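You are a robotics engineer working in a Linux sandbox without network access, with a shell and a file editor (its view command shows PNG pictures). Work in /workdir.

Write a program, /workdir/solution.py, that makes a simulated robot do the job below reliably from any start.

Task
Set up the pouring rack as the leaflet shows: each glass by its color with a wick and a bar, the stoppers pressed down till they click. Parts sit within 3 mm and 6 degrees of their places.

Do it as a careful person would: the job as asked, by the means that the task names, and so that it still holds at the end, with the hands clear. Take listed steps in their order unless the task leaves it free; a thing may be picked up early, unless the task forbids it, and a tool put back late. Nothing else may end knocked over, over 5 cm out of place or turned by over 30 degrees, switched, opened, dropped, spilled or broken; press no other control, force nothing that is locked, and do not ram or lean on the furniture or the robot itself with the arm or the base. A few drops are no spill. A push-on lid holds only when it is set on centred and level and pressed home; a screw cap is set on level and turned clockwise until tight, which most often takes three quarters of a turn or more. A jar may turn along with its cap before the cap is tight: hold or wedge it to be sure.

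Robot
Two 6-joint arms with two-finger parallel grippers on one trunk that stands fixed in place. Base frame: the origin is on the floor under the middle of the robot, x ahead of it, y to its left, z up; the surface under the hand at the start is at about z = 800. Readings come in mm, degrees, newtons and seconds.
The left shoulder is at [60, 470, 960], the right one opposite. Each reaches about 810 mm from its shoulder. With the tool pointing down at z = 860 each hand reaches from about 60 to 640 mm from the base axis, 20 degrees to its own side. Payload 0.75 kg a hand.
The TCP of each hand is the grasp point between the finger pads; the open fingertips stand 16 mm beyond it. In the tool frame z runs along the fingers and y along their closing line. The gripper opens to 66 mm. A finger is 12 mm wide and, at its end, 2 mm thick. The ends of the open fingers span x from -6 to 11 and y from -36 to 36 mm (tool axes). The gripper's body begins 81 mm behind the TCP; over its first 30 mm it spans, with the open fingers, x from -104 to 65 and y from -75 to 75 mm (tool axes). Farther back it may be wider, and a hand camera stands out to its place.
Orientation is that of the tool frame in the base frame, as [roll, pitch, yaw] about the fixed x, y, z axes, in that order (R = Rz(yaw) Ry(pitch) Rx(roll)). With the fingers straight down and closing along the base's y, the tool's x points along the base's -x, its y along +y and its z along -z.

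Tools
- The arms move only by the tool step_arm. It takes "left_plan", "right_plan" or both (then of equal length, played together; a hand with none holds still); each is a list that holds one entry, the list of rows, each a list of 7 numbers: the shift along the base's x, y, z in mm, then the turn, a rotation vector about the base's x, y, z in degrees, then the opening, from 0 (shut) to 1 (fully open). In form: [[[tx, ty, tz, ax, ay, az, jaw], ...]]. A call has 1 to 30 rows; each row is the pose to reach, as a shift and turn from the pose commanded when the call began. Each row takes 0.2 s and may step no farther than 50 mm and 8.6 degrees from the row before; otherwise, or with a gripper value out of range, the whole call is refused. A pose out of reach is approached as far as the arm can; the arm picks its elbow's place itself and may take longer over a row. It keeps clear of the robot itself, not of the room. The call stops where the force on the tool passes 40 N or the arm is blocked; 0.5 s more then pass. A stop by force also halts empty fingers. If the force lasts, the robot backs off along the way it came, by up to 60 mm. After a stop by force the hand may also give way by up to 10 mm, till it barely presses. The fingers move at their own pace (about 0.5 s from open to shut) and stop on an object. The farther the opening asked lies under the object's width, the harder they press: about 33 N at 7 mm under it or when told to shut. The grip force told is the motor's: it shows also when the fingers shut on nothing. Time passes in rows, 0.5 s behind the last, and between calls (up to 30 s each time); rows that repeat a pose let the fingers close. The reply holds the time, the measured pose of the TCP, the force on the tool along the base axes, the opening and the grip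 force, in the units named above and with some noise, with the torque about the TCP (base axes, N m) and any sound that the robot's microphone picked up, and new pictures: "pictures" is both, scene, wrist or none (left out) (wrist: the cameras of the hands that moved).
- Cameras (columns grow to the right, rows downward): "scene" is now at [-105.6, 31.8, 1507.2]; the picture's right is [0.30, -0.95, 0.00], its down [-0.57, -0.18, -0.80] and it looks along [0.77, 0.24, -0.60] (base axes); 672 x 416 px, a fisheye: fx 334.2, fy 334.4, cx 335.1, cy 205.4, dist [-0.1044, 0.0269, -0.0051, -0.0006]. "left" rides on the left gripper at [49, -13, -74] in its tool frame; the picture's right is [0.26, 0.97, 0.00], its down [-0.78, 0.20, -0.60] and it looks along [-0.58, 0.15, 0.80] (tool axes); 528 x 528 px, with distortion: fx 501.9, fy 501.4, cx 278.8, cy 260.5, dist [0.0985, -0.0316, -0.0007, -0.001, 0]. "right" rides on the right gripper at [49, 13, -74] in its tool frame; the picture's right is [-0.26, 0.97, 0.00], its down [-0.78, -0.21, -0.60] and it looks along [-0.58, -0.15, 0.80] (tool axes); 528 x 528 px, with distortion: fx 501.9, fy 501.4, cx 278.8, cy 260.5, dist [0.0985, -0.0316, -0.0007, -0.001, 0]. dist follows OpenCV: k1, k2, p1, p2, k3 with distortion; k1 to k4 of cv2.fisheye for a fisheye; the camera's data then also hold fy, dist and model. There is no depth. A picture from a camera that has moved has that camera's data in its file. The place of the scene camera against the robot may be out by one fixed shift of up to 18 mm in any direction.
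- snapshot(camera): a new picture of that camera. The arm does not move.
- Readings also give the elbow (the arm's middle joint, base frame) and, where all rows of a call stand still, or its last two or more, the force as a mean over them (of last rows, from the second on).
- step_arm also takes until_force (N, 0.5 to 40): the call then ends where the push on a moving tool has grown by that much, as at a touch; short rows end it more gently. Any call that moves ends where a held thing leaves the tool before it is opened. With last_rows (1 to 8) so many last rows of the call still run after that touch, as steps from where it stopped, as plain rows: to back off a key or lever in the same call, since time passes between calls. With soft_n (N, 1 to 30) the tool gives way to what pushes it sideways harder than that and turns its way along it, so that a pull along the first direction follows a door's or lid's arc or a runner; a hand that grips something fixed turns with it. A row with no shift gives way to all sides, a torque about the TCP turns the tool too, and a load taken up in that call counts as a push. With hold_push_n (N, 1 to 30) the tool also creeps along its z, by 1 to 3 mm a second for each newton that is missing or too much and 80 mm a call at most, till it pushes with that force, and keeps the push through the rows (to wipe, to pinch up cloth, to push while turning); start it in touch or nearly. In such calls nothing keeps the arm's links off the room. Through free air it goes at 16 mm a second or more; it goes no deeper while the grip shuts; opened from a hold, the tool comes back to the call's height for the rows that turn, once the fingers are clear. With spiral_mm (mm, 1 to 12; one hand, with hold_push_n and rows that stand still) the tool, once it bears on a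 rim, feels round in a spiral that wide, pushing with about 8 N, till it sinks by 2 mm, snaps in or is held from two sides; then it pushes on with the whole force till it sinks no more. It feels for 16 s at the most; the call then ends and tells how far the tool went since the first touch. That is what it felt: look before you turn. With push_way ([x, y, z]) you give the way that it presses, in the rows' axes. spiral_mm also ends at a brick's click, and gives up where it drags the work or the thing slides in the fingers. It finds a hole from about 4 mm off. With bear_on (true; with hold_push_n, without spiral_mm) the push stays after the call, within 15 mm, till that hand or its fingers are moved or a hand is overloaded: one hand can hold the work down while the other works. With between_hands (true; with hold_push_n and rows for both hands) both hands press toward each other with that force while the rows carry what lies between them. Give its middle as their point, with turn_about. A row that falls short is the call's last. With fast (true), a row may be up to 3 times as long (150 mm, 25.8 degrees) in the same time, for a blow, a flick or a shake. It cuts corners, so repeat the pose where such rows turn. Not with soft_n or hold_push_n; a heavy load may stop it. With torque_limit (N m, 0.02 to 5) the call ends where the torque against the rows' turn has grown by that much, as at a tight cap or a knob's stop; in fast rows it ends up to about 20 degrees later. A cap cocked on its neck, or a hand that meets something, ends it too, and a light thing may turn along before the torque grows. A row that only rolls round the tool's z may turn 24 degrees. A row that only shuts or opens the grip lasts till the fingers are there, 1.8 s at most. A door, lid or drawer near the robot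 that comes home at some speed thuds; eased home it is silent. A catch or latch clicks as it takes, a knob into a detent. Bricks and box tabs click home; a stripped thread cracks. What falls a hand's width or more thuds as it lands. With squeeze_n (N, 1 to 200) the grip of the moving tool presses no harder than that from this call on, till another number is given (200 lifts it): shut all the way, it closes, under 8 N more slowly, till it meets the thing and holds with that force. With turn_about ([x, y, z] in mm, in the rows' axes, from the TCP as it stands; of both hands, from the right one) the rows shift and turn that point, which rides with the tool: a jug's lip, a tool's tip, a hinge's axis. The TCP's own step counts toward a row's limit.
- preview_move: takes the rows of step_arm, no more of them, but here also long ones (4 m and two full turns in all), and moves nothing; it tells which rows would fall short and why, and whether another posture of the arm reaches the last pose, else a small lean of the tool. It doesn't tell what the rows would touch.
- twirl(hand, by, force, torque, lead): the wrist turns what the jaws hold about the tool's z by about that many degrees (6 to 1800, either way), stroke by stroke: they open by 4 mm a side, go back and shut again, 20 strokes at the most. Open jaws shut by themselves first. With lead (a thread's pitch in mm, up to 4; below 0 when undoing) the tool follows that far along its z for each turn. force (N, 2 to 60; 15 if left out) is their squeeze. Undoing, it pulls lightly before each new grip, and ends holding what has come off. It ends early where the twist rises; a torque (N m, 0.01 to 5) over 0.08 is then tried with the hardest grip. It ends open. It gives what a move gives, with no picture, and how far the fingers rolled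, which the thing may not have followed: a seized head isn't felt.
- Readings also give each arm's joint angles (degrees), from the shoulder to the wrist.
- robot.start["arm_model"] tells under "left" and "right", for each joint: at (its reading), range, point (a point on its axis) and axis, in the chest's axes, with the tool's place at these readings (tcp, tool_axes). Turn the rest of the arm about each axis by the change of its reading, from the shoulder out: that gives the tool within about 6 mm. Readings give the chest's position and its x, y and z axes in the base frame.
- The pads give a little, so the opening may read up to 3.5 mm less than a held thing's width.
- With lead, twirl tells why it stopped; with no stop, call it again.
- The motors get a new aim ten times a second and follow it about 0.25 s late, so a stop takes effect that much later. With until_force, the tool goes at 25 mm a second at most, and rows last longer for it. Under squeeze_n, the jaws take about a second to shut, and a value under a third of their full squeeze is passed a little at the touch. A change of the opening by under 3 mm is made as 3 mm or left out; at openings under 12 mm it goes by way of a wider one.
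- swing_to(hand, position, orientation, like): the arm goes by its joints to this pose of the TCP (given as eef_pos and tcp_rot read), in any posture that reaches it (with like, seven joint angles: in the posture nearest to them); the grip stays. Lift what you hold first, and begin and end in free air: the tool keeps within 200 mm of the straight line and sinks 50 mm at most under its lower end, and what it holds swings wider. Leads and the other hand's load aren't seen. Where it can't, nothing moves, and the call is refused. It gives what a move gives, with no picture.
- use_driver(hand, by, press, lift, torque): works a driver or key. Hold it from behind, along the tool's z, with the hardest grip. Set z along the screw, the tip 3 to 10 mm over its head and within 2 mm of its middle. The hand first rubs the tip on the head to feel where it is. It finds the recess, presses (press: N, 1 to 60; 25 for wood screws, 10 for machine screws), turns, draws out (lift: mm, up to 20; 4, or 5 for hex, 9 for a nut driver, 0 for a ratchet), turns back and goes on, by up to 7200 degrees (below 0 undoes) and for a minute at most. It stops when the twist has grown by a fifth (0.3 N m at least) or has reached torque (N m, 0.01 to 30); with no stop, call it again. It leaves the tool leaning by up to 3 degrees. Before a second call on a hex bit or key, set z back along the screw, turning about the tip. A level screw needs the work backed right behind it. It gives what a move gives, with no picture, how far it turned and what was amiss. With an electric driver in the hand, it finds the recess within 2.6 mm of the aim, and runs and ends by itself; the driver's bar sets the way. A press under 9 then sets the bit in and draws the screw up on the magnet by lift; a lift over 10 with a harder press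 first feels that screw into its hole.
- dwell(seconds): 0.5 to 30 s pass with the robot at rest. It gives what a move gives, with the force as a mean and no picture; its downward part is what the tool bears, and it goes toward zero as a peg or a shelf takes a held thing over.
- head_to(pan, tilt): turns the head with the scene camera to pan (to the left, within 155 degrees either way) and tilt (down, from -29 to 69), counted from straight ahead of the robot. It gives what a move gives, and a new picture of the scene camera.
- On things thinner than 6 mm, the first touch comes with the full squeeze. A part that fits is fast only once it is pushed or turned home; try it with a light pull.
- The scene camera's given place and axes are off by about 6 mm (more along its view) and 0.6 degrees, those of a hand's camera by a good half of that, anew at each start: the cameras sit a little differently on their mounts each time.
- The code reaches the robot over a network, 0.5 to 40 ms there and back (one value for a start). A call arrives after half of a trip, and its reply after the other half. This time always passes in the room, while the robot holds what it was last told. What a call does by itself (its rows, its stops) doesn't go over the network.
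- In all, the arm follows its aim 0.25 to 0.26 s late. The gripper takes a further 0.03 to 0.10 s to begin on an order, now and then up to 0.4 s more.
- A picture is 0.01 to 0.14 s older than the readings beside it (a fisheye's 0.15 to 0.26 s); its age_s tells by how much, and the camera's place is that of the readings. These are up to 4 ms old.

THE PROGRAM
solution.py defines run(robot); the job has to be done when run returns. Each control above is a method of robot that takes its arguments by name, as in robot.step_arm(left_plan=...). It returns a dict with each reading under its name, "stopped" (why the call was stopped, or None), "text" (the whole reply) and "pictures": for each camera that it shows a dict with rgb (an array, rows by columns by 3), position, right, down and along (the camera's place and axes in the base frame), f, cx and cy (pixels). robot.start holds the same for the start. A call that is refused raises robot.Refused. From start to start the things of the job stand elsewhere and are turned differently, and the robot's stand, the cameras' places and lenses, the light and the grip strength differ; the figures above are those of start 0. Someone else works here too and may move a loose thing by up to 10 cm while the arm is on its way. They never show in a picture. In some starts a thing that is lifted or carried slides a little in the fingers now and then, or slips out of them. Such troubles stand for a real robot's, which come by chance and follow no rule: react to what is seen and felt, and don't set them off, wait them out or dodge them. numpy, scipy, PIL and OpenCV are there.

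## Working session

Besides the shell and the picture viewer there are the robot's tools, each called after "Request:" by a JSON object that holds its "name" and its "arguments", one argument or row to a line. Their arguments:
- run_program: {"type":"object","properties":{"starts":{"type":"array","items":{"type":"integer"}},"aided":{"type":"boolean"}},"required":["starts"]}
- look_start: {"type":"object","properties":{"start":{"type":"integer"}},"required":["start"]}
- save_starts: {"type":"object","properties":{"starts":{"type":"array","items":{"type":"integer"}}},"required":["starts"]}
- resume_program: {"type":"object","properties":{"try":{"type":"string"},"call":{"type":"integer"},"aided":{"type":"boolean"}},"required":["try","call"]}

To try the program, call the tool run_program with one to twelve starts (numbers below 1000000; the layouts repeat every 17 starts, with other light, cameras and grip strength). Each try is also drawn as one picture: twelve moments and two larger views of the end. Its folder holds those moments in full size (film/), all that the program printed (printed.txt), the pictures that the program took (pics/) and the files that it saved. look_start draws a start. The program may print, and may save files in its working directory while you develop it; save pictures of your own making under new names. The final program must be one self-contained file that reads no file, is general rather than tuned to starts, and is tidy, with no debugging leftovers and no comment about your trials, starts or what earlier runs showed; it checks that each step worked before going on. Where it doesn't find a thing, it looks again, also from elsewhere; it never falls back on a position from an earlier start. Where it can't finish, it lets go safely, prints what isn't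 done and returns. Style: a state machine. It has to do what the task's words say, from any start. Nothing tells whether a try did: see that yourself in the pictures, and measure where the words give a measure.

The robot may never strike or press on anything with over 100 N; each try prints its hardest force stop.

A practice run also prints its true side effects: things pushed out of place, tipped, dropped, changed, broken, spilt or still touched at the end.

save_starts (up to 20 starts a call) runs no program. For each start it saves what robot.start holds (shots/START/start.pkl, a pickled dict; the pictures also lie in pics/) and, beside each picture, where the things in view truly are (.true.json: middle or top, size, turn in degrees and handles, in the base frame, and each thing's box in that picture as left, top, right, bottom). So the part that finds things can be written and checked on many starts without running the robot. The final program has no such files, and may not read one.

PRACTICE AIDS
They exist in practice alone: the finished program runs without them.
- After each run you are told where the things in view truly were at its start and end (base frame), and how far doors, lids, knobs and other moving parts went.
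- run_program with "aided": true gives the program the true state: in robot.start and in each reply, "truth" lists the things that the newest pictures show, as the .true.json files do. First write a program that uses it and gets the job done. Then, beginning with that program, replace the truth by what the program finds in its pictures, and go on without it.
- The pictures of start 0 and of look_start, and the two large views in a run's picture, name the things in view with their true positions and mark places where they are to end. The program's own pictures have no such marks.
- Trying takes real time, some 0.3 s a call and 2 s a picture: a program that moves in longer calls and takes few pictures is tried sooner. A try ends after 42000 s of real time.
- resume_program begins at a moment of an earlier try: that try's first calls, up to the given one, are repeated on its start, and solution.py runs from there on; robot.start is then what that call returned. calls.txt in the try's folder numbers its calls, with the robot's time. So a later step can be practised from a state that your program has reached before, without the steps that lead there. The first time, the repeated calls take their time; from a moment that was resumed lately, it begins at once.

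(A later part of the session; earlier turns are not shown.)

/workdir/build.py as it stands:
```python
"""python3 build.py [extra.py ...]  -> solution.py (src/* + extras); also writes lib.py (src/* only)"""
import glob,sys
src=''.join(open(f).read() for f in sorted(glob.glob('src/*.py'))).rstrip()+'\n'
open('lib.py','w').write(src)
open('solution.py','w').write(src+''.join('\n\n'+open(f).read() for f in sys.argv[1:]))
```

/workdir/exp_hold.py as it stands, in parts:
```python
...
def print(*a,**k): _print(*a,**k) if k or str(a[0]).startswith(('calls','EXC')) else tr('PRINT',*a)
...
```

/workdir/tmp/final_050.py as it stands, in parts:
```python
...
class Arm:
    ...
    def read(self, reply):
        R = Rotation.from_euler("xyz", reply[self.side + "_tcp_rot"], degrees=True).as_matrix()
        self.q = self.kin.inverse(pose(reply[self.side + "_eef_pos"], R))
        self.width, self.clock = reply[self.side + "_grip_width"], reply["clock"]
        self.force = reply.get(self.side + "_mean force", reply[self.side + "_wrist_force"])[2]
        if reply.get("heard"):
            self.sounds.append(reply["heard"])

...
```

View /workdir/tmp/a.png

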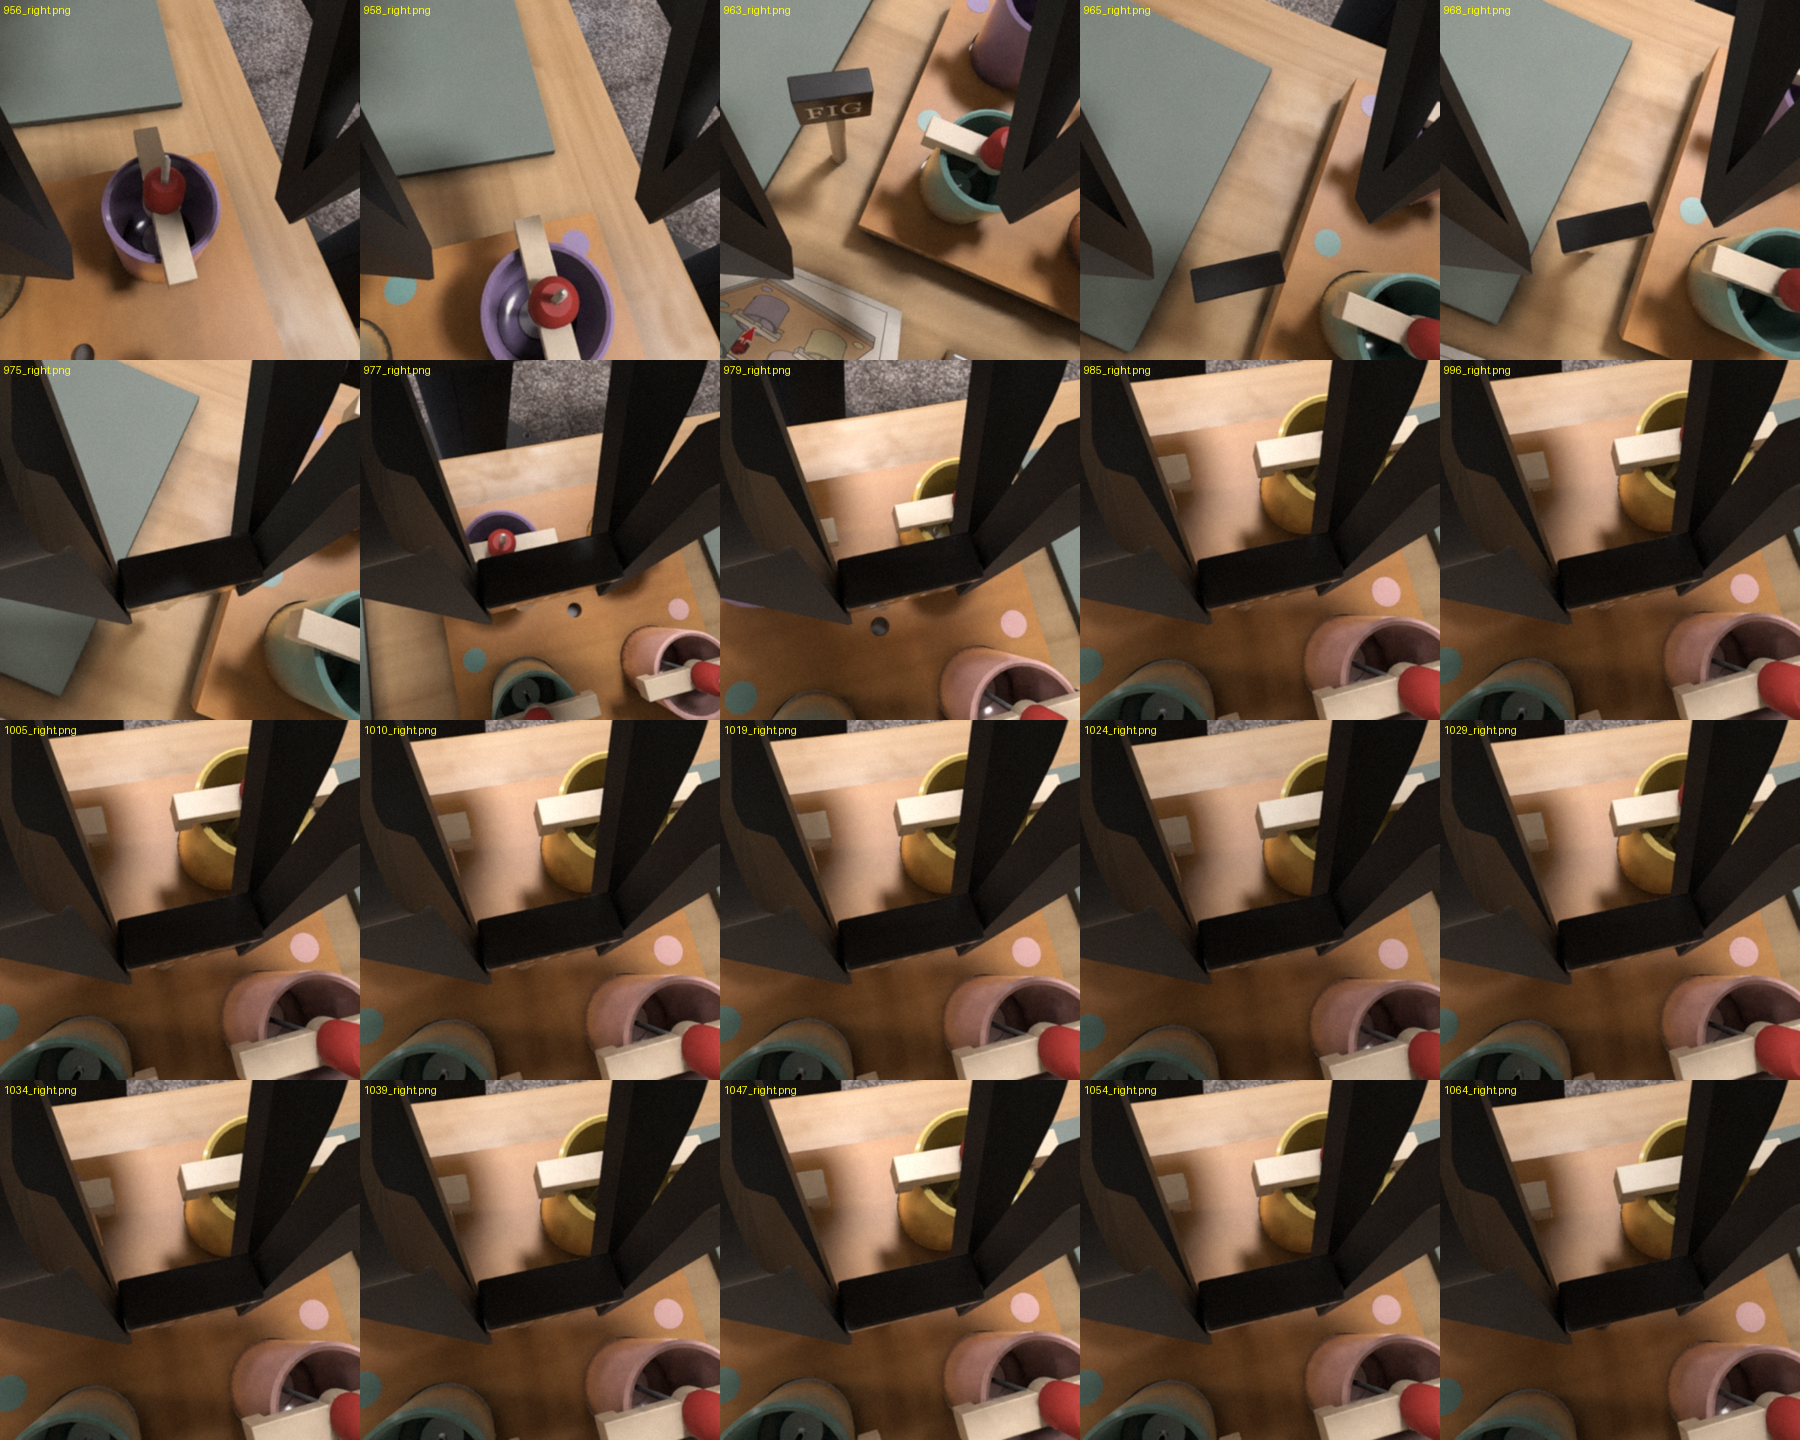

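View /workdir/tmp/b.png

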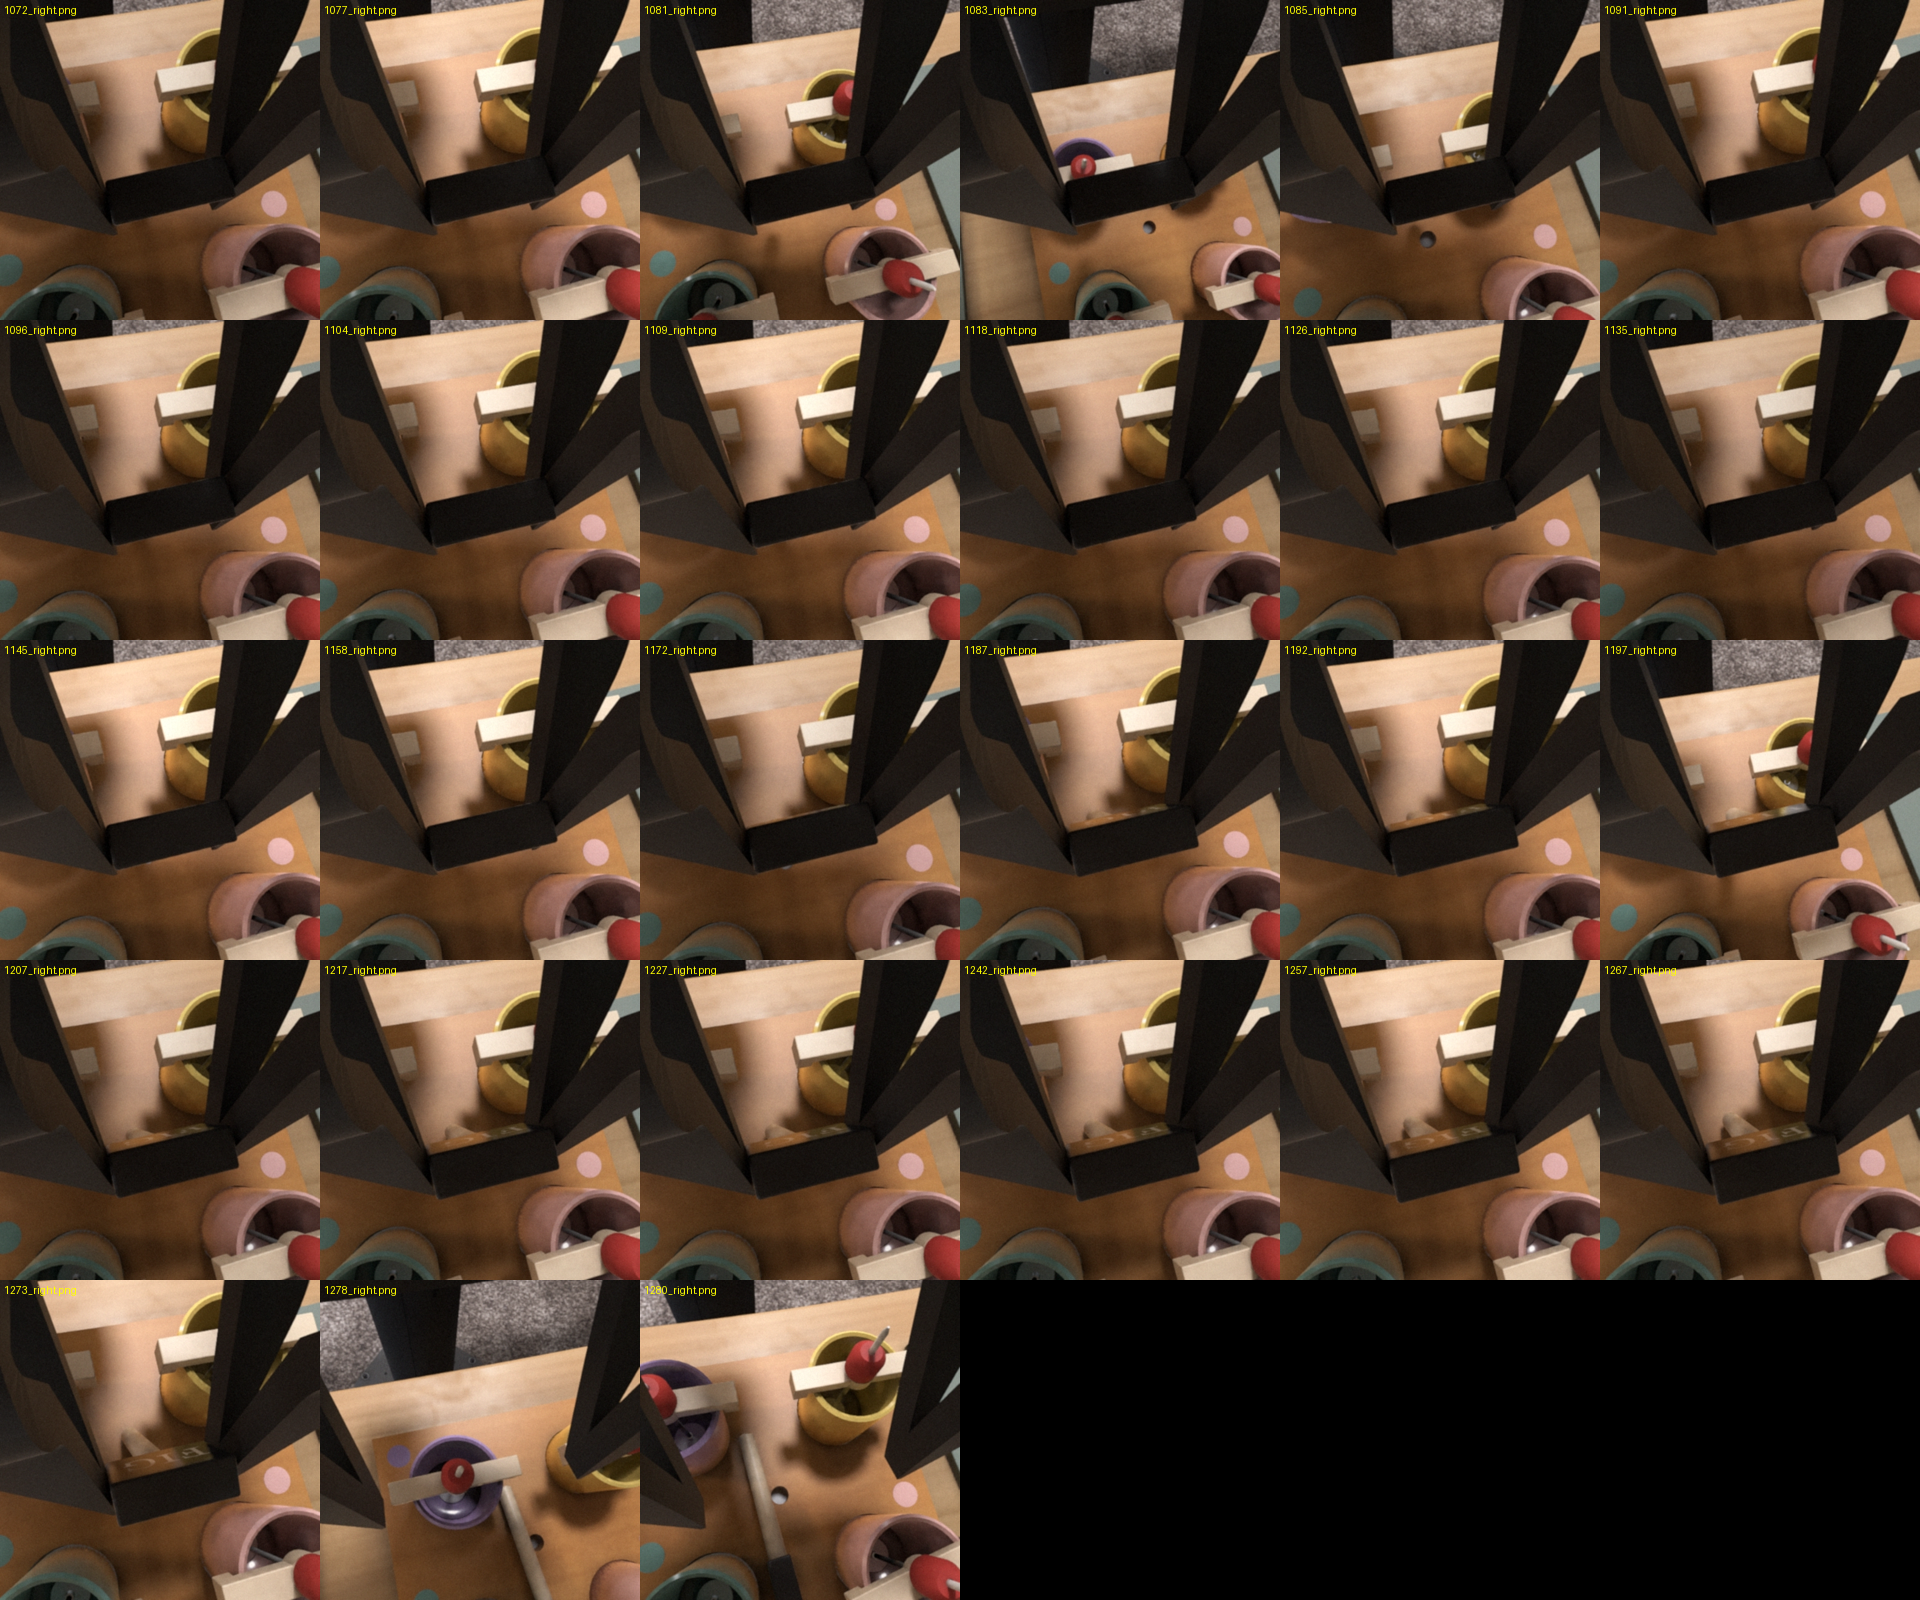

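```bash
cd /workdir
cp -r src tmp/src_050; python3 - <<'E'
import glob,re,collections
st=collections.defaultdict(list)
for f in sorted(glob.glob('runs/0[345]*/trace.txt')):
    run=f.split('/')[1]
    if int(run[:3])<33 or 41<=int(run[:3])<=49: continue
    L=open(f).read().splitlines(); cur=None; n=0; inp=False
    for l in L:
        if l.startswith('locate'):
            m=re.match(r'locate@\d+ marker (\w+) (w\d+) lean (-?\d+).* to marker',l); cur=m and m.groups()
        elif l.startswith('probe'): inp=True; n=0
        elif inp and l.startswith('   lower'): n+=1
        elif inp and not l.startswith(' '):
            inp=False
            if cur: st[cur[1],int(cur[2])].append((n//2,'F' if l.startswith('TROUBLE') else '',run))
for k in sorted(st): print(k,len(st[k]),' '.join(f'{n}{f}' for n,f,_ in st[k]),[r for n,f,r in st[k] if n>2 or f])
E
python3 build.py rec.py dev.py; cat tmp/st.py; cat exp_hold.py | head -60
```

```text
('w12', -15) 3 1 2 2 []
('w12', -8) 5 1 1 1 1 1 []
('w34', -8) 1 2 []
('w34', 12) 25 1 1 1 1 1 2 2 1 1 2 1 2 1 1 1 1 1 2 3 1 1 3 2 1 1 ['051_start176', '051_start184']
('w34', 19) 5 1 1 1 1 1 []
('w34', 24) 5 6F 3 2 1 2 ['037_start68', '037_start68']
"""job_at(run,i): the Job as it stood after call i"""
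import sys,os; sys.path.insert(0,'/workdir'); sys.path.insert(0,'/workdir/tmp')
from dv import *
from scipy.optimize import least_squares
class Fake:
    class Refused(Exception): pass
    def __init__(s,start): s.start=start
def cal_params(L,arm):
    for n,kw,r,t in L[::-1]:
        if 'cal' in r: return r['cal'][arm.side]
    rows=[]
    for n,kw,r,t in L:
        if r.get('side')==arm.side and t not in('overview','calibrate') and 'tool' in r:
            arm.read(r); rows.append((arm.q,r['tool']))
    q,T=map(np.array,zip(*rows[::3]))
    p=least_squares(lambda p:np.r_[untwist(inv(T)@arm.cal.tool(q,p)).ravel(),1e-3*p],np.zeros(24)).x
    r=[r for n,kw,r,t in L if 'cam' in r and arm.side in r['pictures'] and t!='calibrate'][-1]
    p[18:]=untwist(inv(arm.cal.nominal_mount)@inv(r['tool'])@r['cam']); return p
def job_at(L,i):
    J=Job(Fake(L[0][2])); b=J.bench
    for arm in J.arms:
        arm.cal.params=cal_params(L,arm)
        arm.read([r for n,kw,r,t in L[:i+1] if arm.side+'_eef_pos' in r][-1]); arm.sounds=[]
    J.arm=[a for a in J.arms if a.side==[r['side'] for n,kw,r,t in L[:i+1] if 'side' in r][-1]][0]
    B=[r['bench'] for n,kw,r,t in L[:i+1] if 'bench' in r][-1]; b.rack,b.mats,b.leaflet=B['rack'],B['mats'],B['leaflet']
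    for (k,T,s),placed in zip(B['parts'],B['placed']):
        p=Part(KIND[k],T); p.seat=s; b.parts.append(p)
        if placed:
            pl=min((pl for st in J.steps for pl in st if pl.kind is p.kind),key=lambda pl:norm((b.rack@pl.local-T)[:3,3])); pl.part=p; p.place=pl
    return J
# dev: the marker goes between the holder and the rack, and is now and then tipped over
RNG=np.random.default_rng(); CYC=[0]; Job.TIME_LIMIT=9000; _print=print
def print(*a,**k): _print(*a,**k) if k or str(a[0]).startswith(('calls','EXC')) else tr('PRINT',*a)
def mk(): return ([(x['centre'],x['tilt']) for x in JOB.robot.log[-1][2].get('truth',[]) if 'marker' in x['name']] or [None])[0]
def choose(self):
    b,pl=self.bench,self.planner; self.move=None; self.troubles=0; self.robot.tag='choose'; place=self.steps[-1][0]
    if len(self.robot.log)>LIMIT: return None
    if b.missing(): return self.search
    b.lost.clear(); done=bool(place.part); place.vacate(); ms=[p for p in b.loose() if p.kind is MARKER]
    if not ms: return None
    m=ms[0]; where='rack' if b.on_rack(m) and tilt(m.pose)<25 else 'holder' if b.in_holder(m.pose) else 'lying' if tilt(m.pose)>25 else 'flat'
    tr('AT',where,len(self.robot.log),'done' if done else '','tilt %.0f'%tilt(m.pose),mk())
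    if where in('holder','lying'):
        for daring in range(4):
            pl.daring=daring; self.move=self.move or pl.next_move([m],[place])
        pl.daring=0
        self.move=self.move or pl.clearing([m],[place])
    else:
        pl.setbacks.clear(); CYC[0]+=done
        for a in self.arms:
            for g in MARKER.grips: pl.setbacks[m,a,g]=RNG.uniform(0,1.5)+20*(a.side=='left')
        if done and CYC[0]%3!=0:
            S=pl.source(m); spots,room=b.free_spots(m); ok=np.flatnonzero((spots[:,0]>b.mats[1][0,3]-10)&(spots[:,1]<b.mats[1][1,3]+90)&(room>28))
            for k in RNG.permutation(ok)[:30]:
                T=pose(spots[k],about(Z,RNG.uniform(0,360))@about(X,7)@about(Z,RNG.uniform(0,360))); tot=S+pl.table(m,T).min(1)[:,None]
                if tot.min()<5:
                    a,t,g=np.unravel_index(tot.argmin(),tot.shape); self.move=Move(self.arms[a],m,MARKER.grips[g],MARKER.turns[t],T,None); tr('TOPPLE'); break
        self.move=self.move or pl.aside(m); pl.setbacks.clear()
    if not self.move: tr('NO MOVE')
    return self.locate if self.move else None
choose.__name__='choose'; Job.choose=choose
```

Request:
{"name": "run_program", "arguments": {
  "starts": [3422],
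  "aided": true
}}

```text
start 3422: the program ran to its end; ended at 1445 s after 890 calls; force stops 0; side effects: none; picture: runs/053_start3422/film.png
truly, at the start (base frame, mm): pouring rack middle [430.0, 20.0, 814.0], turned -90.0 degrees; pink votive glass middle [513.0, 178.0, 841.0], turned -47.0 degrees; votive wick middle [371.0, 427.0, 857.0], turned -87.0 degrees; wick bar middle [460.0, -176.0, 814.0], turned -9.0 degrees; teal votive glass middle [486.0, 447.0, 841.0], turned -152.0 degrees; votive wick middle [376.0, 349.0, 857.0], turned -87.0 degrees; wick bar middle [453.0, -221.0, 814.0], turned -172.0 degrees; yellow votive glass middle [462.0, 280.0, 841.0], turned 151.0 degrees; votive wick middle [380.0, 271.0, 857.0], turned -87.0 degrees; wick bar middle [479.0, -293.0, 814.0], turned -3.0 degrees; purple votive glass middle [470.0, 354.0, 841.0], turned -87.0 degrees; votive wick middle [384.0, 193.0, 857.0], turned -87.0 degrees; wick bar middle [474.0, -367.0, 814.0], turned 163.0 degrees; scent marker middle [484.0, -106.0, 849.0], turned 124.0 degrees; wick stopper middle [329.0, -101.0, 807.0], turned 36.0 degrees; wick stopper middle [335.0, -226.0, 815.0], turned 131.0 degrees
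truly, at the end (base frame, mm): pouring rack middle [430.0, 20.0, 814.0], turned -90.0 degrees; pink votive glass middle [478.0, 67.0, 849.0], turned -47.0 degrees; wick bar middle [478.0, 68.0, 882.0], turned 90.0 degrees; teal votive glass middle [479.0, -27.0, 849.0], turned 179.0 degrees; wick bar middle [382.0, -28.0, 882.0], turned -90.0 degrees; yellow votive glass middle [382.0, 68.0, 849.0], turned -104.0 degrees; wick bar middle [382.0, 68.0, 882.0], turned 90.0 degrees; purple votive glass middle [382.0, -29.0, 849.0], turned 78.0 degrees; votive wick middle [382.0, 68.0, 871.0], turned 35.0 degrees; wick bar middle [479.0, -27.0, 882.0], turned -91.0 degrees; scent marker middle [430.0, 20.0, 865.0], turned 90.0 degrees; glass board middle [428.0, 313.0, 804.0], turned -87.0 degrees; bar board middle [434.0, -296.0, 810.0], turned -93.0 degrees
The rack is set up.
calls 891 cpu 106 MB 193
```

```bash
cd /workdir && grep -A60 -E "^locate.* marker " runs/053_start3422/trace.txt | head -60; cat > exp_peek.py <<'E'
def run(robot):
    import pickle
    out=[dict(robot.start)]
    out.append(robot.snapshot(camera='right'))
    for r in out:
        print([x for x in r.get('truth',[]) if x['name'] in('scent marker','pouring rack')], r.get('right_eef_pos'), r.get('right_tcp_rot'), r.get('right_grip_width'))
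    pickle.dump(out,open('peek.pkl','wb'))
E
cp exp_peek.py solution.py; sed -n '900,940p' runs/052_start3422/calls.txt | tr '\n' ';'
```

```text
locate@839 marker right w12 lean -30 from [ 494. -111.  849.] tilt 1.0 to marker
     fit marker 1 0.75/0.75 [0.5 -0.1 0.8 0.0 -1.3 -2.8]
pick@845
     fit marker 1 0.78/0.78 [0.0 0.1 -0.1 -0.7 -1.1 -2.4]
   close_in off [0.0 -0.4 -0.1] rot [0.1 -0.3 0.2] F 1.54 q [ 29.  49.  51.  35.  85. -97.]
   hold@855 [0.0 -0.2 -0.7 -0.0 0.4 -0.4] w 10.9 
carry@855
   hold@858 [0.1 -0.2 -0.7 -0.0 0.6 -0.3] w 10.9 
   hold@860 [0.1 -0.2 -0.7 -0.0 0.5 -0.4] w 10.9 
     fit rack 2 0.83/0.79 [0.6 0.4 0.5 0.0 0.0 -0.1]
probe@860
   close_in off [-1.0 0.1 -0.2] rot [0.3 -0.0 -0.2] F 1.81 q [ 45.  40.  61.  29.  58. -49.]
   hold@866 [0.1 -0.2 -0.7 0.0 0.5 -0.3] w 10.9 
   lower off [0.8 -0.4 -1.1] dF 0.2
   lower off [0.7 -0.5 -0.8] dF -0.4
seat@871
release@871
verify@873
     fit marker 2 0.86/0.81 [-0.7 0.4 -0.9 -0.0 0.2 0.3]
     fit marker 2 0.87/0.81 [-0.7 0.4 -0.9 -0.0 0.1 0.3]
choose@878
inspect@878
     fit rack 1 0.75/0.75 [-0.1 0.4 -0.1 -0.1 0.0 0.0]
     fit rack 1 0.78/0.78 [-0.1 0.3 -0.2 -0.1 0.0 -0.0]
     fit rack 1 0.68/0.68 [0.1 -0.3 0.5 -0.1 -0.2 0.1]
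     fit rack 1 0.76/0.76 [0.2 -0.4 0.0 0.0 -0.1 -0.2]
     fit bar 4 0.84/0.72 [-0.7 0.7 -0.2 -0.6 -0.3 -0.1]
     fit bar 4 0.84/0.73 [-0.7 0.7 -0.2 -0.6 -0.4 -0.1]
     fit bar 4 0.85/0.77 [0.6 -0.5 -0.7 0.4 -1.1 0.3]
     fit bar 4 0.85/0.77 [0.6 -0.5 -0.7 0.4 -1.1 0.3]
     fit bar 4 0.78/0.70 [1.1 -0.1 0.0 -0.4 0.0 0.2]
     fit bar 4 0.79/0.72 [1.1 -0.1 0.0 -0.4 0.2 0.2]
     fit bar 4 0.81/0.75 [1.1 0.6 0.9 0.6 0.1 -0.1]
     fit bar 4 0.81/0.77 [1.1 0.6 0.8 0.5 0.2 -0.1]
     fit marker 4 0.87/0.79 [-0.2 -0.6 0.0 0.2 -0.0 0.4]
     fit marker 4 0.86/0.78 [-0.2 -0.6 0.0 0.2 -0.0 0.4]
choose@888
finish@888
900 1421.2 s snapshot;901 1426.5 s step_arm;902 1431.0 s step_arm;903 1435.6 s step_arm;904 1438.9 s step_arm;905 1438.9 s snapshot;906 1441.5 s step_arm;907 1441.5 s snapshot;908 1442.7 s step_arm;909 1444.7 s step_arm;910 1444.7 s snapshot;911 1446.5 s step_arm;912 1447.6 s step_arm;913 1448.8 s step_arm;914 1449.9 s step_arm;915 1451.2 s step_arm;916 1453.0 s step_arm;917 1453.0 s snapshot;918 1455.9 s step_arm;919 1455.9 s snapshot;920 1458.3 s step_arm;921 1458.4 s snapshot;922 1459.9 s step_arm;923 1461.6 s step_arm;924 1462.8 s step_arm;925 1463.9 s step_arm;926 1465.0 s step_arm;927 1465.0 s snapshot;928 1466.3 s step_arm;929 1467.4 s step_arm;930 1468.5 s step_arm;931 1469.7 s step_arm;932 1471.2 s step_arm;933 1472.8 s step_arm;934 1473.9 s step_arm;935 1475.1 s step_arm;936 1476.2 s step_arm;937 1476.2 s snapshot;938 1477.5 s step_arm;939 1478.6 s step_arm;940 1479.7 s step_arm;
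```

Request:
{"name": "resume_program", "arguments": {
  "try": "052_start3422",
  "call": 927,
  "aided": true
}}

```text
start 3422: the program ran to its end; ended at 1465 s after 1 calls; force stops 0; side effects: pour sign is still touched; picture: runs/054_start3422/film.png
truly, at the start (base frame, mm): pouring rack middle [430.0, 20.0, 814.0], turned -90.0 degrees; pink votive glass middle [513.0, 178.0, 841.0], turned -47.0 degrees; votive wick middle [371.0, 427.0, 857.0], turned -87.0 degrees; wick bar middle [460.0, -176.0, 814.0], turned -9.0 degrees; teal votive glass middle [486.0, 447.0, 841.0], turned -152.0 degrees; votive wick middle [376.0, 349.0, 857.0], turned -87.0 degrees; wick bar middle [453.0, -221.0, 814.0], turned -172.0 degrees; yellow votive glass middle [462.0, 280.0, 841.0], turned 151.0 degrees; votive wick middle [380.0, 271.0, 857.0], turned -87.0 degrees; wick bar middle [479.0, -293.0, 814.0], turned -3.0 degrees; purple votive glass middle [470.0, 354.0, 841.0], turned -87.0 degrees; votive wick middle [384.0, 193.0, 857.0], turned -87.0 degrees; wick bar middle [474.0, -367.0, 814.0], turned 163.0 degrees; scent marker middle [484.0, -106.0, 849.0], turned 124.0 degrees; wick stopper middle [329.0, -101.0, 807.0], turned 36.0 degrees; wick stopper middle [335.0, -226.0, 815.0], turned 131.0 degrees
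truly, at the end (base frame, mm): pouring rack middle [430.0, 20.0, 814.0], turned -90.0 degrees; pink votive glass middle [478.0, 68.0, 849.0], turned -48.0 degrees; votive wick middle [478.0, -29.0, 871.0], turned 21.0 degrees; wick bar middle [478.0, 68.0, 882.0], turned 91.0 degrees; teal votive glass middle [479.0, -28.0, 849.0], turned 178.0 degrees; wick bar middle [382.0, -28.0, 882.0], turned -90.0 degrees; yellow votive glass middle [382.0, 68.0, 849.0], turned -60.0 degrees; votive wick middle [478.0, 69.0, 871.0], turned -177.0 degrees; wick bar middle [478.0, -28.0, 882.0], turned 90.0 degrees; purple votive glass middle [382.0, -27.0, 849.0], turned 93.0 degrees; votive wick middle [382.0, 68.0, 871.0], turned 20.0 degrees; wick bar middle [382.0, 68.0, 882.0], turned -90.0 degrees; scent marker middle [432.0, 20.0, 882.0], turned 90.0 degrees; wick stopper middle [478.0, 69.0, 896.0], turned 134.0 degrees; open ink pad middle [605.0, 60.0, 807.0], turned -90.0 degrees; self-inking stamp middle [600.0, 170.0, 835.0], turned -90.0 degrees
[{'name': 'pouring rack', 'centre': [430.0, 20.0, 814.0], 'size': [190.0, 190.0, 28.0], 'yaw': -90.0, 'tilt': 0, 'foot_top_z': [800.0, 828.0]}, {'name': 'scent marker', 'centre': [432.0, 20.0, 882.0], 'size': [34.0, 12.0, 99.0], 'yaw': 90.0, 'tilt': 4, 'foot_top_z': [832.0, 931.0]}] [423.3, 14.5, 917.0] [-175.8, -22.9, -5.8] 32.8
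[{'name': 'pouring rack', 'centre': [430.0, 20.0, 814.0], 'size': [190.0, 190.0, 28.0], 'yaw': -90.0, 'tilt': 0, 'foot_top_z': [800.0, 828.0]}, {'name': 'scent marker', 'centre': [432.0, 20.0, 882.0], 'size': [34.0, 12.0, 99.0], 'yaw': 90.0, 'tilt': 4, 'foot_top_z': [832.0, 931.0]}] None None None
```

```bash
cd /workdir && cp tmp/final_050.py solution.py
cat dv.py; cat src/30_vision.py
```

```text
"""dev drawing helpers"""
import sys; sys.path.insert(0,'/workdir')
from lib import *
import pickle,time
np.set_printoptions(suppress=True,linewidth=200,precision=2)
def load(run):
    import glob
    f=(glob.glob(f'/workdir/runs/{run}/log.pkl')+glob.glob(f'/workdir/runs/{run}*/log.pkl'))[0]; L=pickle.load(open(f,'rb'))
    for n,kw,r,t in L[1:]:
        for k,p in r.get('pictures',{}).items():
            if 'jpg' in p: r['pictures'][k]=Lazy(p,f)
    return L
class Lazy(dict):
    def __init__(s,p,f): dict.__init__(s,p); s.f=f
    def __missing__(s,k):
        assert k=='rgb'
        import glob,json,os
        d=os.path.dirname(s.f)
        if d not in INDEX: INDEX[d]=[(json.load(open(j)),j[:-4]+'png') for j in glob.glob(d+'/pics/*.json') if 'true' not in j]
        return cv2.imread([f for j,f in INDEX[d] if j['position']==list(s['position']) and j.get('age_s')==s.get('age_s')][0])[...,::-1].copy()
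INDEX={}
def head(s):
    import glob
    return load(glob.glob(f'/workdir/runs/01[34]_start{s}')[0].split('/')[-1])
def draw(view,items,zoom=1,crop=None,things=(),text=None,flip=False):
    im=(view.image>>8).astype(np.uint8); o=np.zeros(2)
    if crop is not None:
        c,h=crop; o=np.rint(np.array(c)-h); im=cv2.warpAffine(im,np.float32([[1,0,-o[0]],[0,1,-o[1]]]),(2*h,2*h))
    im=cv2.resize(im,None,fx=zoom,fy=zoom,interpolation=cv2.INTER_CUBIC)
    cols=[(255,0,255),(0,255,0),(0,200,255),(255,255,0)]
    for k,(shape,T) in enumerate(items):
        e=view.outline(shape,T,things) if isinstance(shape,Shape) else shape
        if len(e)==0: continue
        for p in (view.project(apply(T,e[:,:3]))-o+.5)*zoom-.5:
            if abs(p).max()<1e4: cv2.circle(im,(int(p[0]*16),int(p[1]*16)),14,cols[k%4],-1,cv2.LINE_AA,4)
    if flip: im=np.ascontiguousarray(im[::-1,::-1])
    if text: cv2.putText(im,text,(4,14),0,.45,(255,255,0),1,cv2.LINE_AA)
    return im
def sheet(ims,out,cols=3):
    h=max(i.shape[0] for i in ims);w=max(i.shape[1] for i in ims); rows=(len(ims)+cols-1)//cols
    S=np.zeros((rows*h,min(cols,len(ims))*w,3),np.uint8)
    for k,i in enumerate(ims): S[k//cols*h:k//cols*h+i.shape[0],k%cols*w:k%cols*w+i.shape[1]]=i
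    cv2.imwrite(out,S[...,::-1])
KIND={k.name:k for k in KINDS}
def view_of(r):
    side,p=list(r['pictures'].items())[0]; back=inv(r['cam'])@r['tool']
    riders=[(fingers(round(r['width'])),back)]+([(KIND[r['held']].shape,back@r['hold'])] if r.get('held') else [])
    v=View(p,r['cam'],riders); v.side=side; v.r=r; return v
def views_of(L,tag): return [view_of(r) for n,kw,r,t in L if t==tag and 'cam' in r]
def wrap(angle, period=360.0): return (angle + period / 2) % period - period / 2


# ------------------------------------------------------------------------------------ vision

def camera_pose(picture):
    u, _, vt = np.linalg.svd(np.c_[picture["right"], picture["down"], picture["along"]])
    return pose(picture["position"], u @ vt)


def sample(image, pixels):
    """The image at a list or a grid of pixels."""
    grid = pixels.astype(np.float32)[:, None] if pixels.ndim == 2 else pixels.astype(np.float32)
    values = cv2.remap(image, grid, None, cv2.INTER_LINEAR, borderMode=cv2.BORDER_REPLICATE) if grid.size else []
    return np.reshape(values, pixels.shape[:-1] + image.shape[2:]).astype(np.float32)


class Lens:
    """A camera, and the shapes (with poses in its axes) that ride in front of it."""

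    def __init__(self, picture, riders=()):
        self.riders, self.size = riders, np.array(picture["rgb"].shape[1::-1])
        self.focal = np.array([picture["f"], picture["fy"]])
        self.middle = np.array([picture["cx"], picture["cy"]])
        self.dist, self.fisheye = np.array(picture["dist"]), picture["model"] == "fisheye"

    def pixels(self, points):
        """Where points given in its axes appear."""
        x, y, z = np.moveaxis(points, -1, 0)
        x, y, k = x / np.maximum(z, 1), y / np.maximum(z, 1), self.dist
        r2 = x * x + y * y + 1e-12
        if self.fisheye:
            angle = np.arctan(r2 ** 0.5)
            scale = angle * np.polyval([*k[::-1], 1], angle ** 2) / r2 ** 0.5
            return np.stack([x * scale, y * scale], -1) * self.focal + self.middle
        scale = np.polyval([k[4], k[1], k[0], 1], np.minimum(r2, 1.5))
        bent = [x * scale + 2 * k[2] * x * y + k[3] * (r2 + 2 * x * x),
                y * scale + 2 * k[3] * x * y + k[2] * (r2 + 2 * y * y)]
        return np.stack(bent, -1) * self.focal + self.middle

    def shows(self, cameras, points, things=(), border=4):
        """Which points it shows from each of some poses, unhidden by the riders and the things."""
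        local = apply(inv(cameras), points)
        pixels = self.pixels(local)
        shown = ((pixels > border) & (pixels < self.size - 1 - border)).all(-1)
        points, eyes = np.broadcast_arrays(points, cameras[..., None, :3, 3])
        for group, targets, origins, margin in ((self.riders, local, 0 * local, 0.6), (things, points, eyes, -0.2)):
            for shape, T in group:
                shown[shown] = ~shape.hides(apply(inv(T), targets[shown]), apply(inv(T), origins[shown]), margin)
        return shown


class View(Lens):
    """A picture and the true pose of its camera."""

    def __init__(self, picture, camera, riders=()):
        super().__init__(picture, riders)
        self.pose = camera
        self.image = cv2.GaussianBlur(picture["rgb"].astype(np.uint16) * 256, (0, 0), 0.7)
        self.light = cv2.GaussianBlur(cv2.transform(picture["rgb"], np.full((1, 3), 1 / 3)), (0, 0), 5)
        shade = np.log(self.image[:, ::3] / 256 + 25)
        self.grain = max(float(np.median(norm(shade[2:] - shade[:-2], axis=-1))), 0.015)

    def project(self, points):
        return self.pixels((points - self.pose[:3, 3]) @ self.pose[:3, :3])

    def rgb(self, pixels):
        return sample(self.image, pixels) / 256

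    def shade(self, pixels):
        return np.log(self.rgb(pixels) + 25)

    def outline(self, shape, T, things):
        edges = shape.outline(apply(inv(T), self.pose[:3, 3]))
        return edges[self.shows(self.pose, apply(T, edges[:, :3]), things)]

    def colours(self, points, things):
        """The colours of those points that it shows."""
        return self.rgb(self.project(points[self.shows(self.pose, points, things)]))

    def ridge(self, points, aside, things):
        """Of those points of a line that it shows from the side, which differ in colour from what lies around."""
        across = np.cross(unit(points[-1] - points[0]), unit(points[0] - self.pose[:3, 3]))
        points = points[self.shows(self.pose, points, things) & (norm(across) > 0.18)]
        across = aside * unit(across)
        left, middle, right = (self.shade(self.project(points + side * across)) for side in (-1, 0, 1))
        contrast = np.minimum(norm(middle - left, axis=1), norm(middle - right, axis=1))
        return contrast > np.maximum(0.15, 1.5 * norm(left - right, axis=1))

    def profiles(self, edges, T, offsets):
        """The contrast across each edge at offsets (px) from it, and how far it moves as T is twisted."""
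        pixels = self.project(apply(T, edges[:, :3]))
        along = unit(self.project(apply(T, edges[:, :3] + 0.05 * edges[:, 3:])) - pixels)
        across = np.c_[along[:, 1], -along[:, 0]]
        moved = self.project(apply(T @ twist(0.01 * np.eye(6)), edges[:, :3])) - pixels
        grid = pixels[:, None] + offsets[:, None] * across[:, None]
        steps = [self.rgb(grid + (aside * along + across)[:, None])
                 - self.rgb(grid + (aside * along - across)[:, None]) for aside in (-2, 0, 2)]
        contrast = norm(np.mean(steps, 0), axis=-1) - 0.7 * norm(np.std(steps, 0), axis=-1)
        noise = 3 * self.grain * (sample(self.light, pixels)[:, None] + 25)
        return np.maximum(contrast, 0) / noise, (moved * across).sum(-1).T / 0.01


class Fit:
    """The pose at which a shape's edges match those in some views.

    `prior` is the covariance of the guess. `matched` is the share of the visible edges that were
    found, `worst` that share in the view where it is least. Neighbouring points of an edge err
    alike, so they count as no more than so many `clues`.
    """

    def __init__(self, shape, guess, prior, views, things=(), clues=np.inf):
        self.shape, self.pose, self.guess, self.views, self.clues = shape, guess, guess, views, clues
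        self.covariance, self.firmness, self.found = prior, inv(prior), []
        self.matched = self.worst = 0.0
        for stage in (self.search, self.refine):
            self.edges = [view.outline(shape, self.pose, things) for view in views]
            if sum(map(len, self.edges)) < 10:
                return
            stage()

    def profiles(self, offsets, every=1):
        pairs = [view.profiles(edges[::every], self.pose, offsets)
                 for view, edges in zip(self.views, self.edges) if len(edges)]
        return (np.vstack(column) for column in zip(*pairs))

    def search(self):
        """Narrows a cloud of candidate poses down on the best match."""
        draws = np.random.default_rng(0).normal(size=(3000, 6))
        cloud, offsets = self.covariance * 1.7, np.arange(-50.0, 51)
        for _ in range(6):
            contrast, slopes = self.profiles(offsets, sum(map(len, self.edges)) // 200 + 1)
            trials = draws @ np.linalg.cholesky(cloud).T
            shifts = trials @ slopes.T
            blur = np.clip(shifts.std() / 6, 0.7, 4)
            reward = cv2.GaussianBlur(contrast ** 2 / (1 + contrast ** 2), (0, 1), blur)
            scores = reward[np.arange(len(reward)), np.clip(np.rint(shifts) + 50, 0, 100).astype(int)].mean(1)
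            strayed = untwist(inv(self.guess) @ self.pose) + trials
            best = trials[np.argsort(np.log(scores + 1e-6) - 0.008 * (strayed @ self.firmness * strayed).sum(1))[-30:]]
            self.pose = self.pose @ twist(best[-8:].mean(0))
            cloud = np.cov(best.T) + 0.1 * cloud

    def refine(self):
        """Moves each edge onto the nearest peak of contrast, discounting those that disagree with the rest."""
        offsets = np.arange(-5, 5.1, 0.5)
        inner = offsets[1:-1]
        for window in (2.5, 2.0, 1.5, 1.5):
            contrast, slopes = self.profiles(offsets)
            before, peak, after = contrast[:, :-2], contrast[:, 1:-1], contrast[:, 2:]
            weighted = np.sqrt(peak) * (peak >= np.maximum(before, after)) * np.exp(-0.5 * (inner / window) ** 2)
            pick = np.arange(len(peak)), weighted.argmax(1)
            before, peak, after = before[pick], peak[pick], after[pick]
            found = inner[pick[1]] + 0.25 * np.clip((before - after) / (before - 2 * peak + after - 1e-6), -1, 1)
            trust = peak ** 2 / (1 + peak ** 2) * (weighted[pick] > 0)
            strayed, step = untwist(inv(self.guess) @ self.pose), np.zeros(6)
            for _ in range(5):
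                misses = found - slopes @ step
                weights = trust * min(1, self.clues / len(trust)) / (1 + (misses / (0.4 * window)) ** 2) ** 2
                self.covariance = inv(slopes.T * weights @ slopes + self.firmness)
                step = self.covariance @ (slopes.T @ (weights * found) - self.firmness @ strayed)
            self.pose = self.pose @ twist(step)
        hits = (abs(misses) < 1.2) & (trust > 0.35)
        by_view = np.split(hits, np.cumsum([len(edges) for edges in self.edges]))
        self.matched, self.worst = hits.mean(), min(some.mean() for some in by_view if len(some) > 4)
        self.found = [edges[some] for edges, some in zip(self.edges, by_view)]

    def share(self, picks):
        """The share that was found of those edges that a test picks."""
        found, edges = (sum(picks(rows).sum() for rows in lists) for lists in (self.found, self.edges))
        return found / max(edges, 1)

    def explained(self):
        """How many pixels of the views lie at the edges that were found, each counted once."""
        total = 0
        for view, edges in zip(self.views, self.found):
            ends = edges[:, None, :3] + self.shape.spacing * edges[:, None, 3:] * [[-0.5], [0.5]]
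            mask = np.zeros(view.size[::-1], np.uint8)
            total += cv2.polylines(mask, list(np.int32(view.project(apply(self.pose, ends)))), False, 1, 3).sum()
        return total


def scan(view, shape, levels, centre, reach, yaws, rest=np.eye(4), step=2.0, count=1):
    """Scores and poses, best first, at which the shape's outline from above matches the view.

    The search covers a square that reaches so far from `centre`, with the shape resting on each of the levels.
    """
    face = shape.outline(apply(inv(rest), 1e5 * Z))
    points, ways = apply(rest, face[:, :3]), face[:, 3:] @ rest[:3, :3].T
    height = points[(norm(points[:, :2], axis=1) + 0.01 * points[:, 2]).argmax(), 2]
    points, ways = (rows[abs(points[:, 2] - height) < 6] for rows in (points, ways))
    rim = int(norm(points[:, :2], axis=1).max() / step) + 2
    cells = int(reach / step)
    offsets = np.arange(-cells - rim, cells + rim + 1) * step
    ground = np.stack(np.meshgrid(centre[0] + offsets, centre[1] + offsets, 0.0, indexing="ij"), -1)[:, :, 0]
    trials, scores = list(itertools.product(levels, yaws)), []
    for level in levels:
        pixels = view.project(ground + (level + height) * Z)
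        flat = view.shade(pixels)
        slope = (cv2.Sobel(flat, cv2.CV_32F, 0, 1) + 1j * cv2.Sobel(flat, cv2.CV_32F, 1, 0)) / 4
        field = (slope ** 2).sum(-1) / ((abs(slope) ** 2).sum(-1) + (4 * view.grain) ** 2)
        field *= ((pixels > 3) & (pixels < view.size - 4)).all(-1)
        field = cv2.GaussianBlur(np.dstack([field.real, field.imag]).astype(np.float32), (0, 0), 0.6)
        for yaw in yaws:
            R = about(Z, yaw)
            i, j = np.rint((points @ R.T)[:, :2] / step + rim).astype(int).T
            doubled = 2 * np.radians(heading(ways @ R.T) + 90)
            stencil = np.zeros((2 * rim + 1, 2 * rim + 1, 2), np.float32)
            np.add.at(stencil, (i, j), np.c_[np.cos(doubled), np.sin(doubled)] / len(points))
            scores.append(cv2.matchTemplate(field, stencil, cv2.TM_CCORR))
    best, which, poses = np.max(scores, 0), np.argmax(scores, 0), []
    for _ in range(count):
        i, j = np.unravel_index(best.argmax(), best.shape)
        level, yaw = trials[which[i, j]]
        poses.append((best[i, j], upright(ground[i + rim, j + rim] + level * Z, yaw) @ rest))
        cv2.circle(best, (int(j), int(i)), int(0.7 * rim), -1.0, -1)
    return poses
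```

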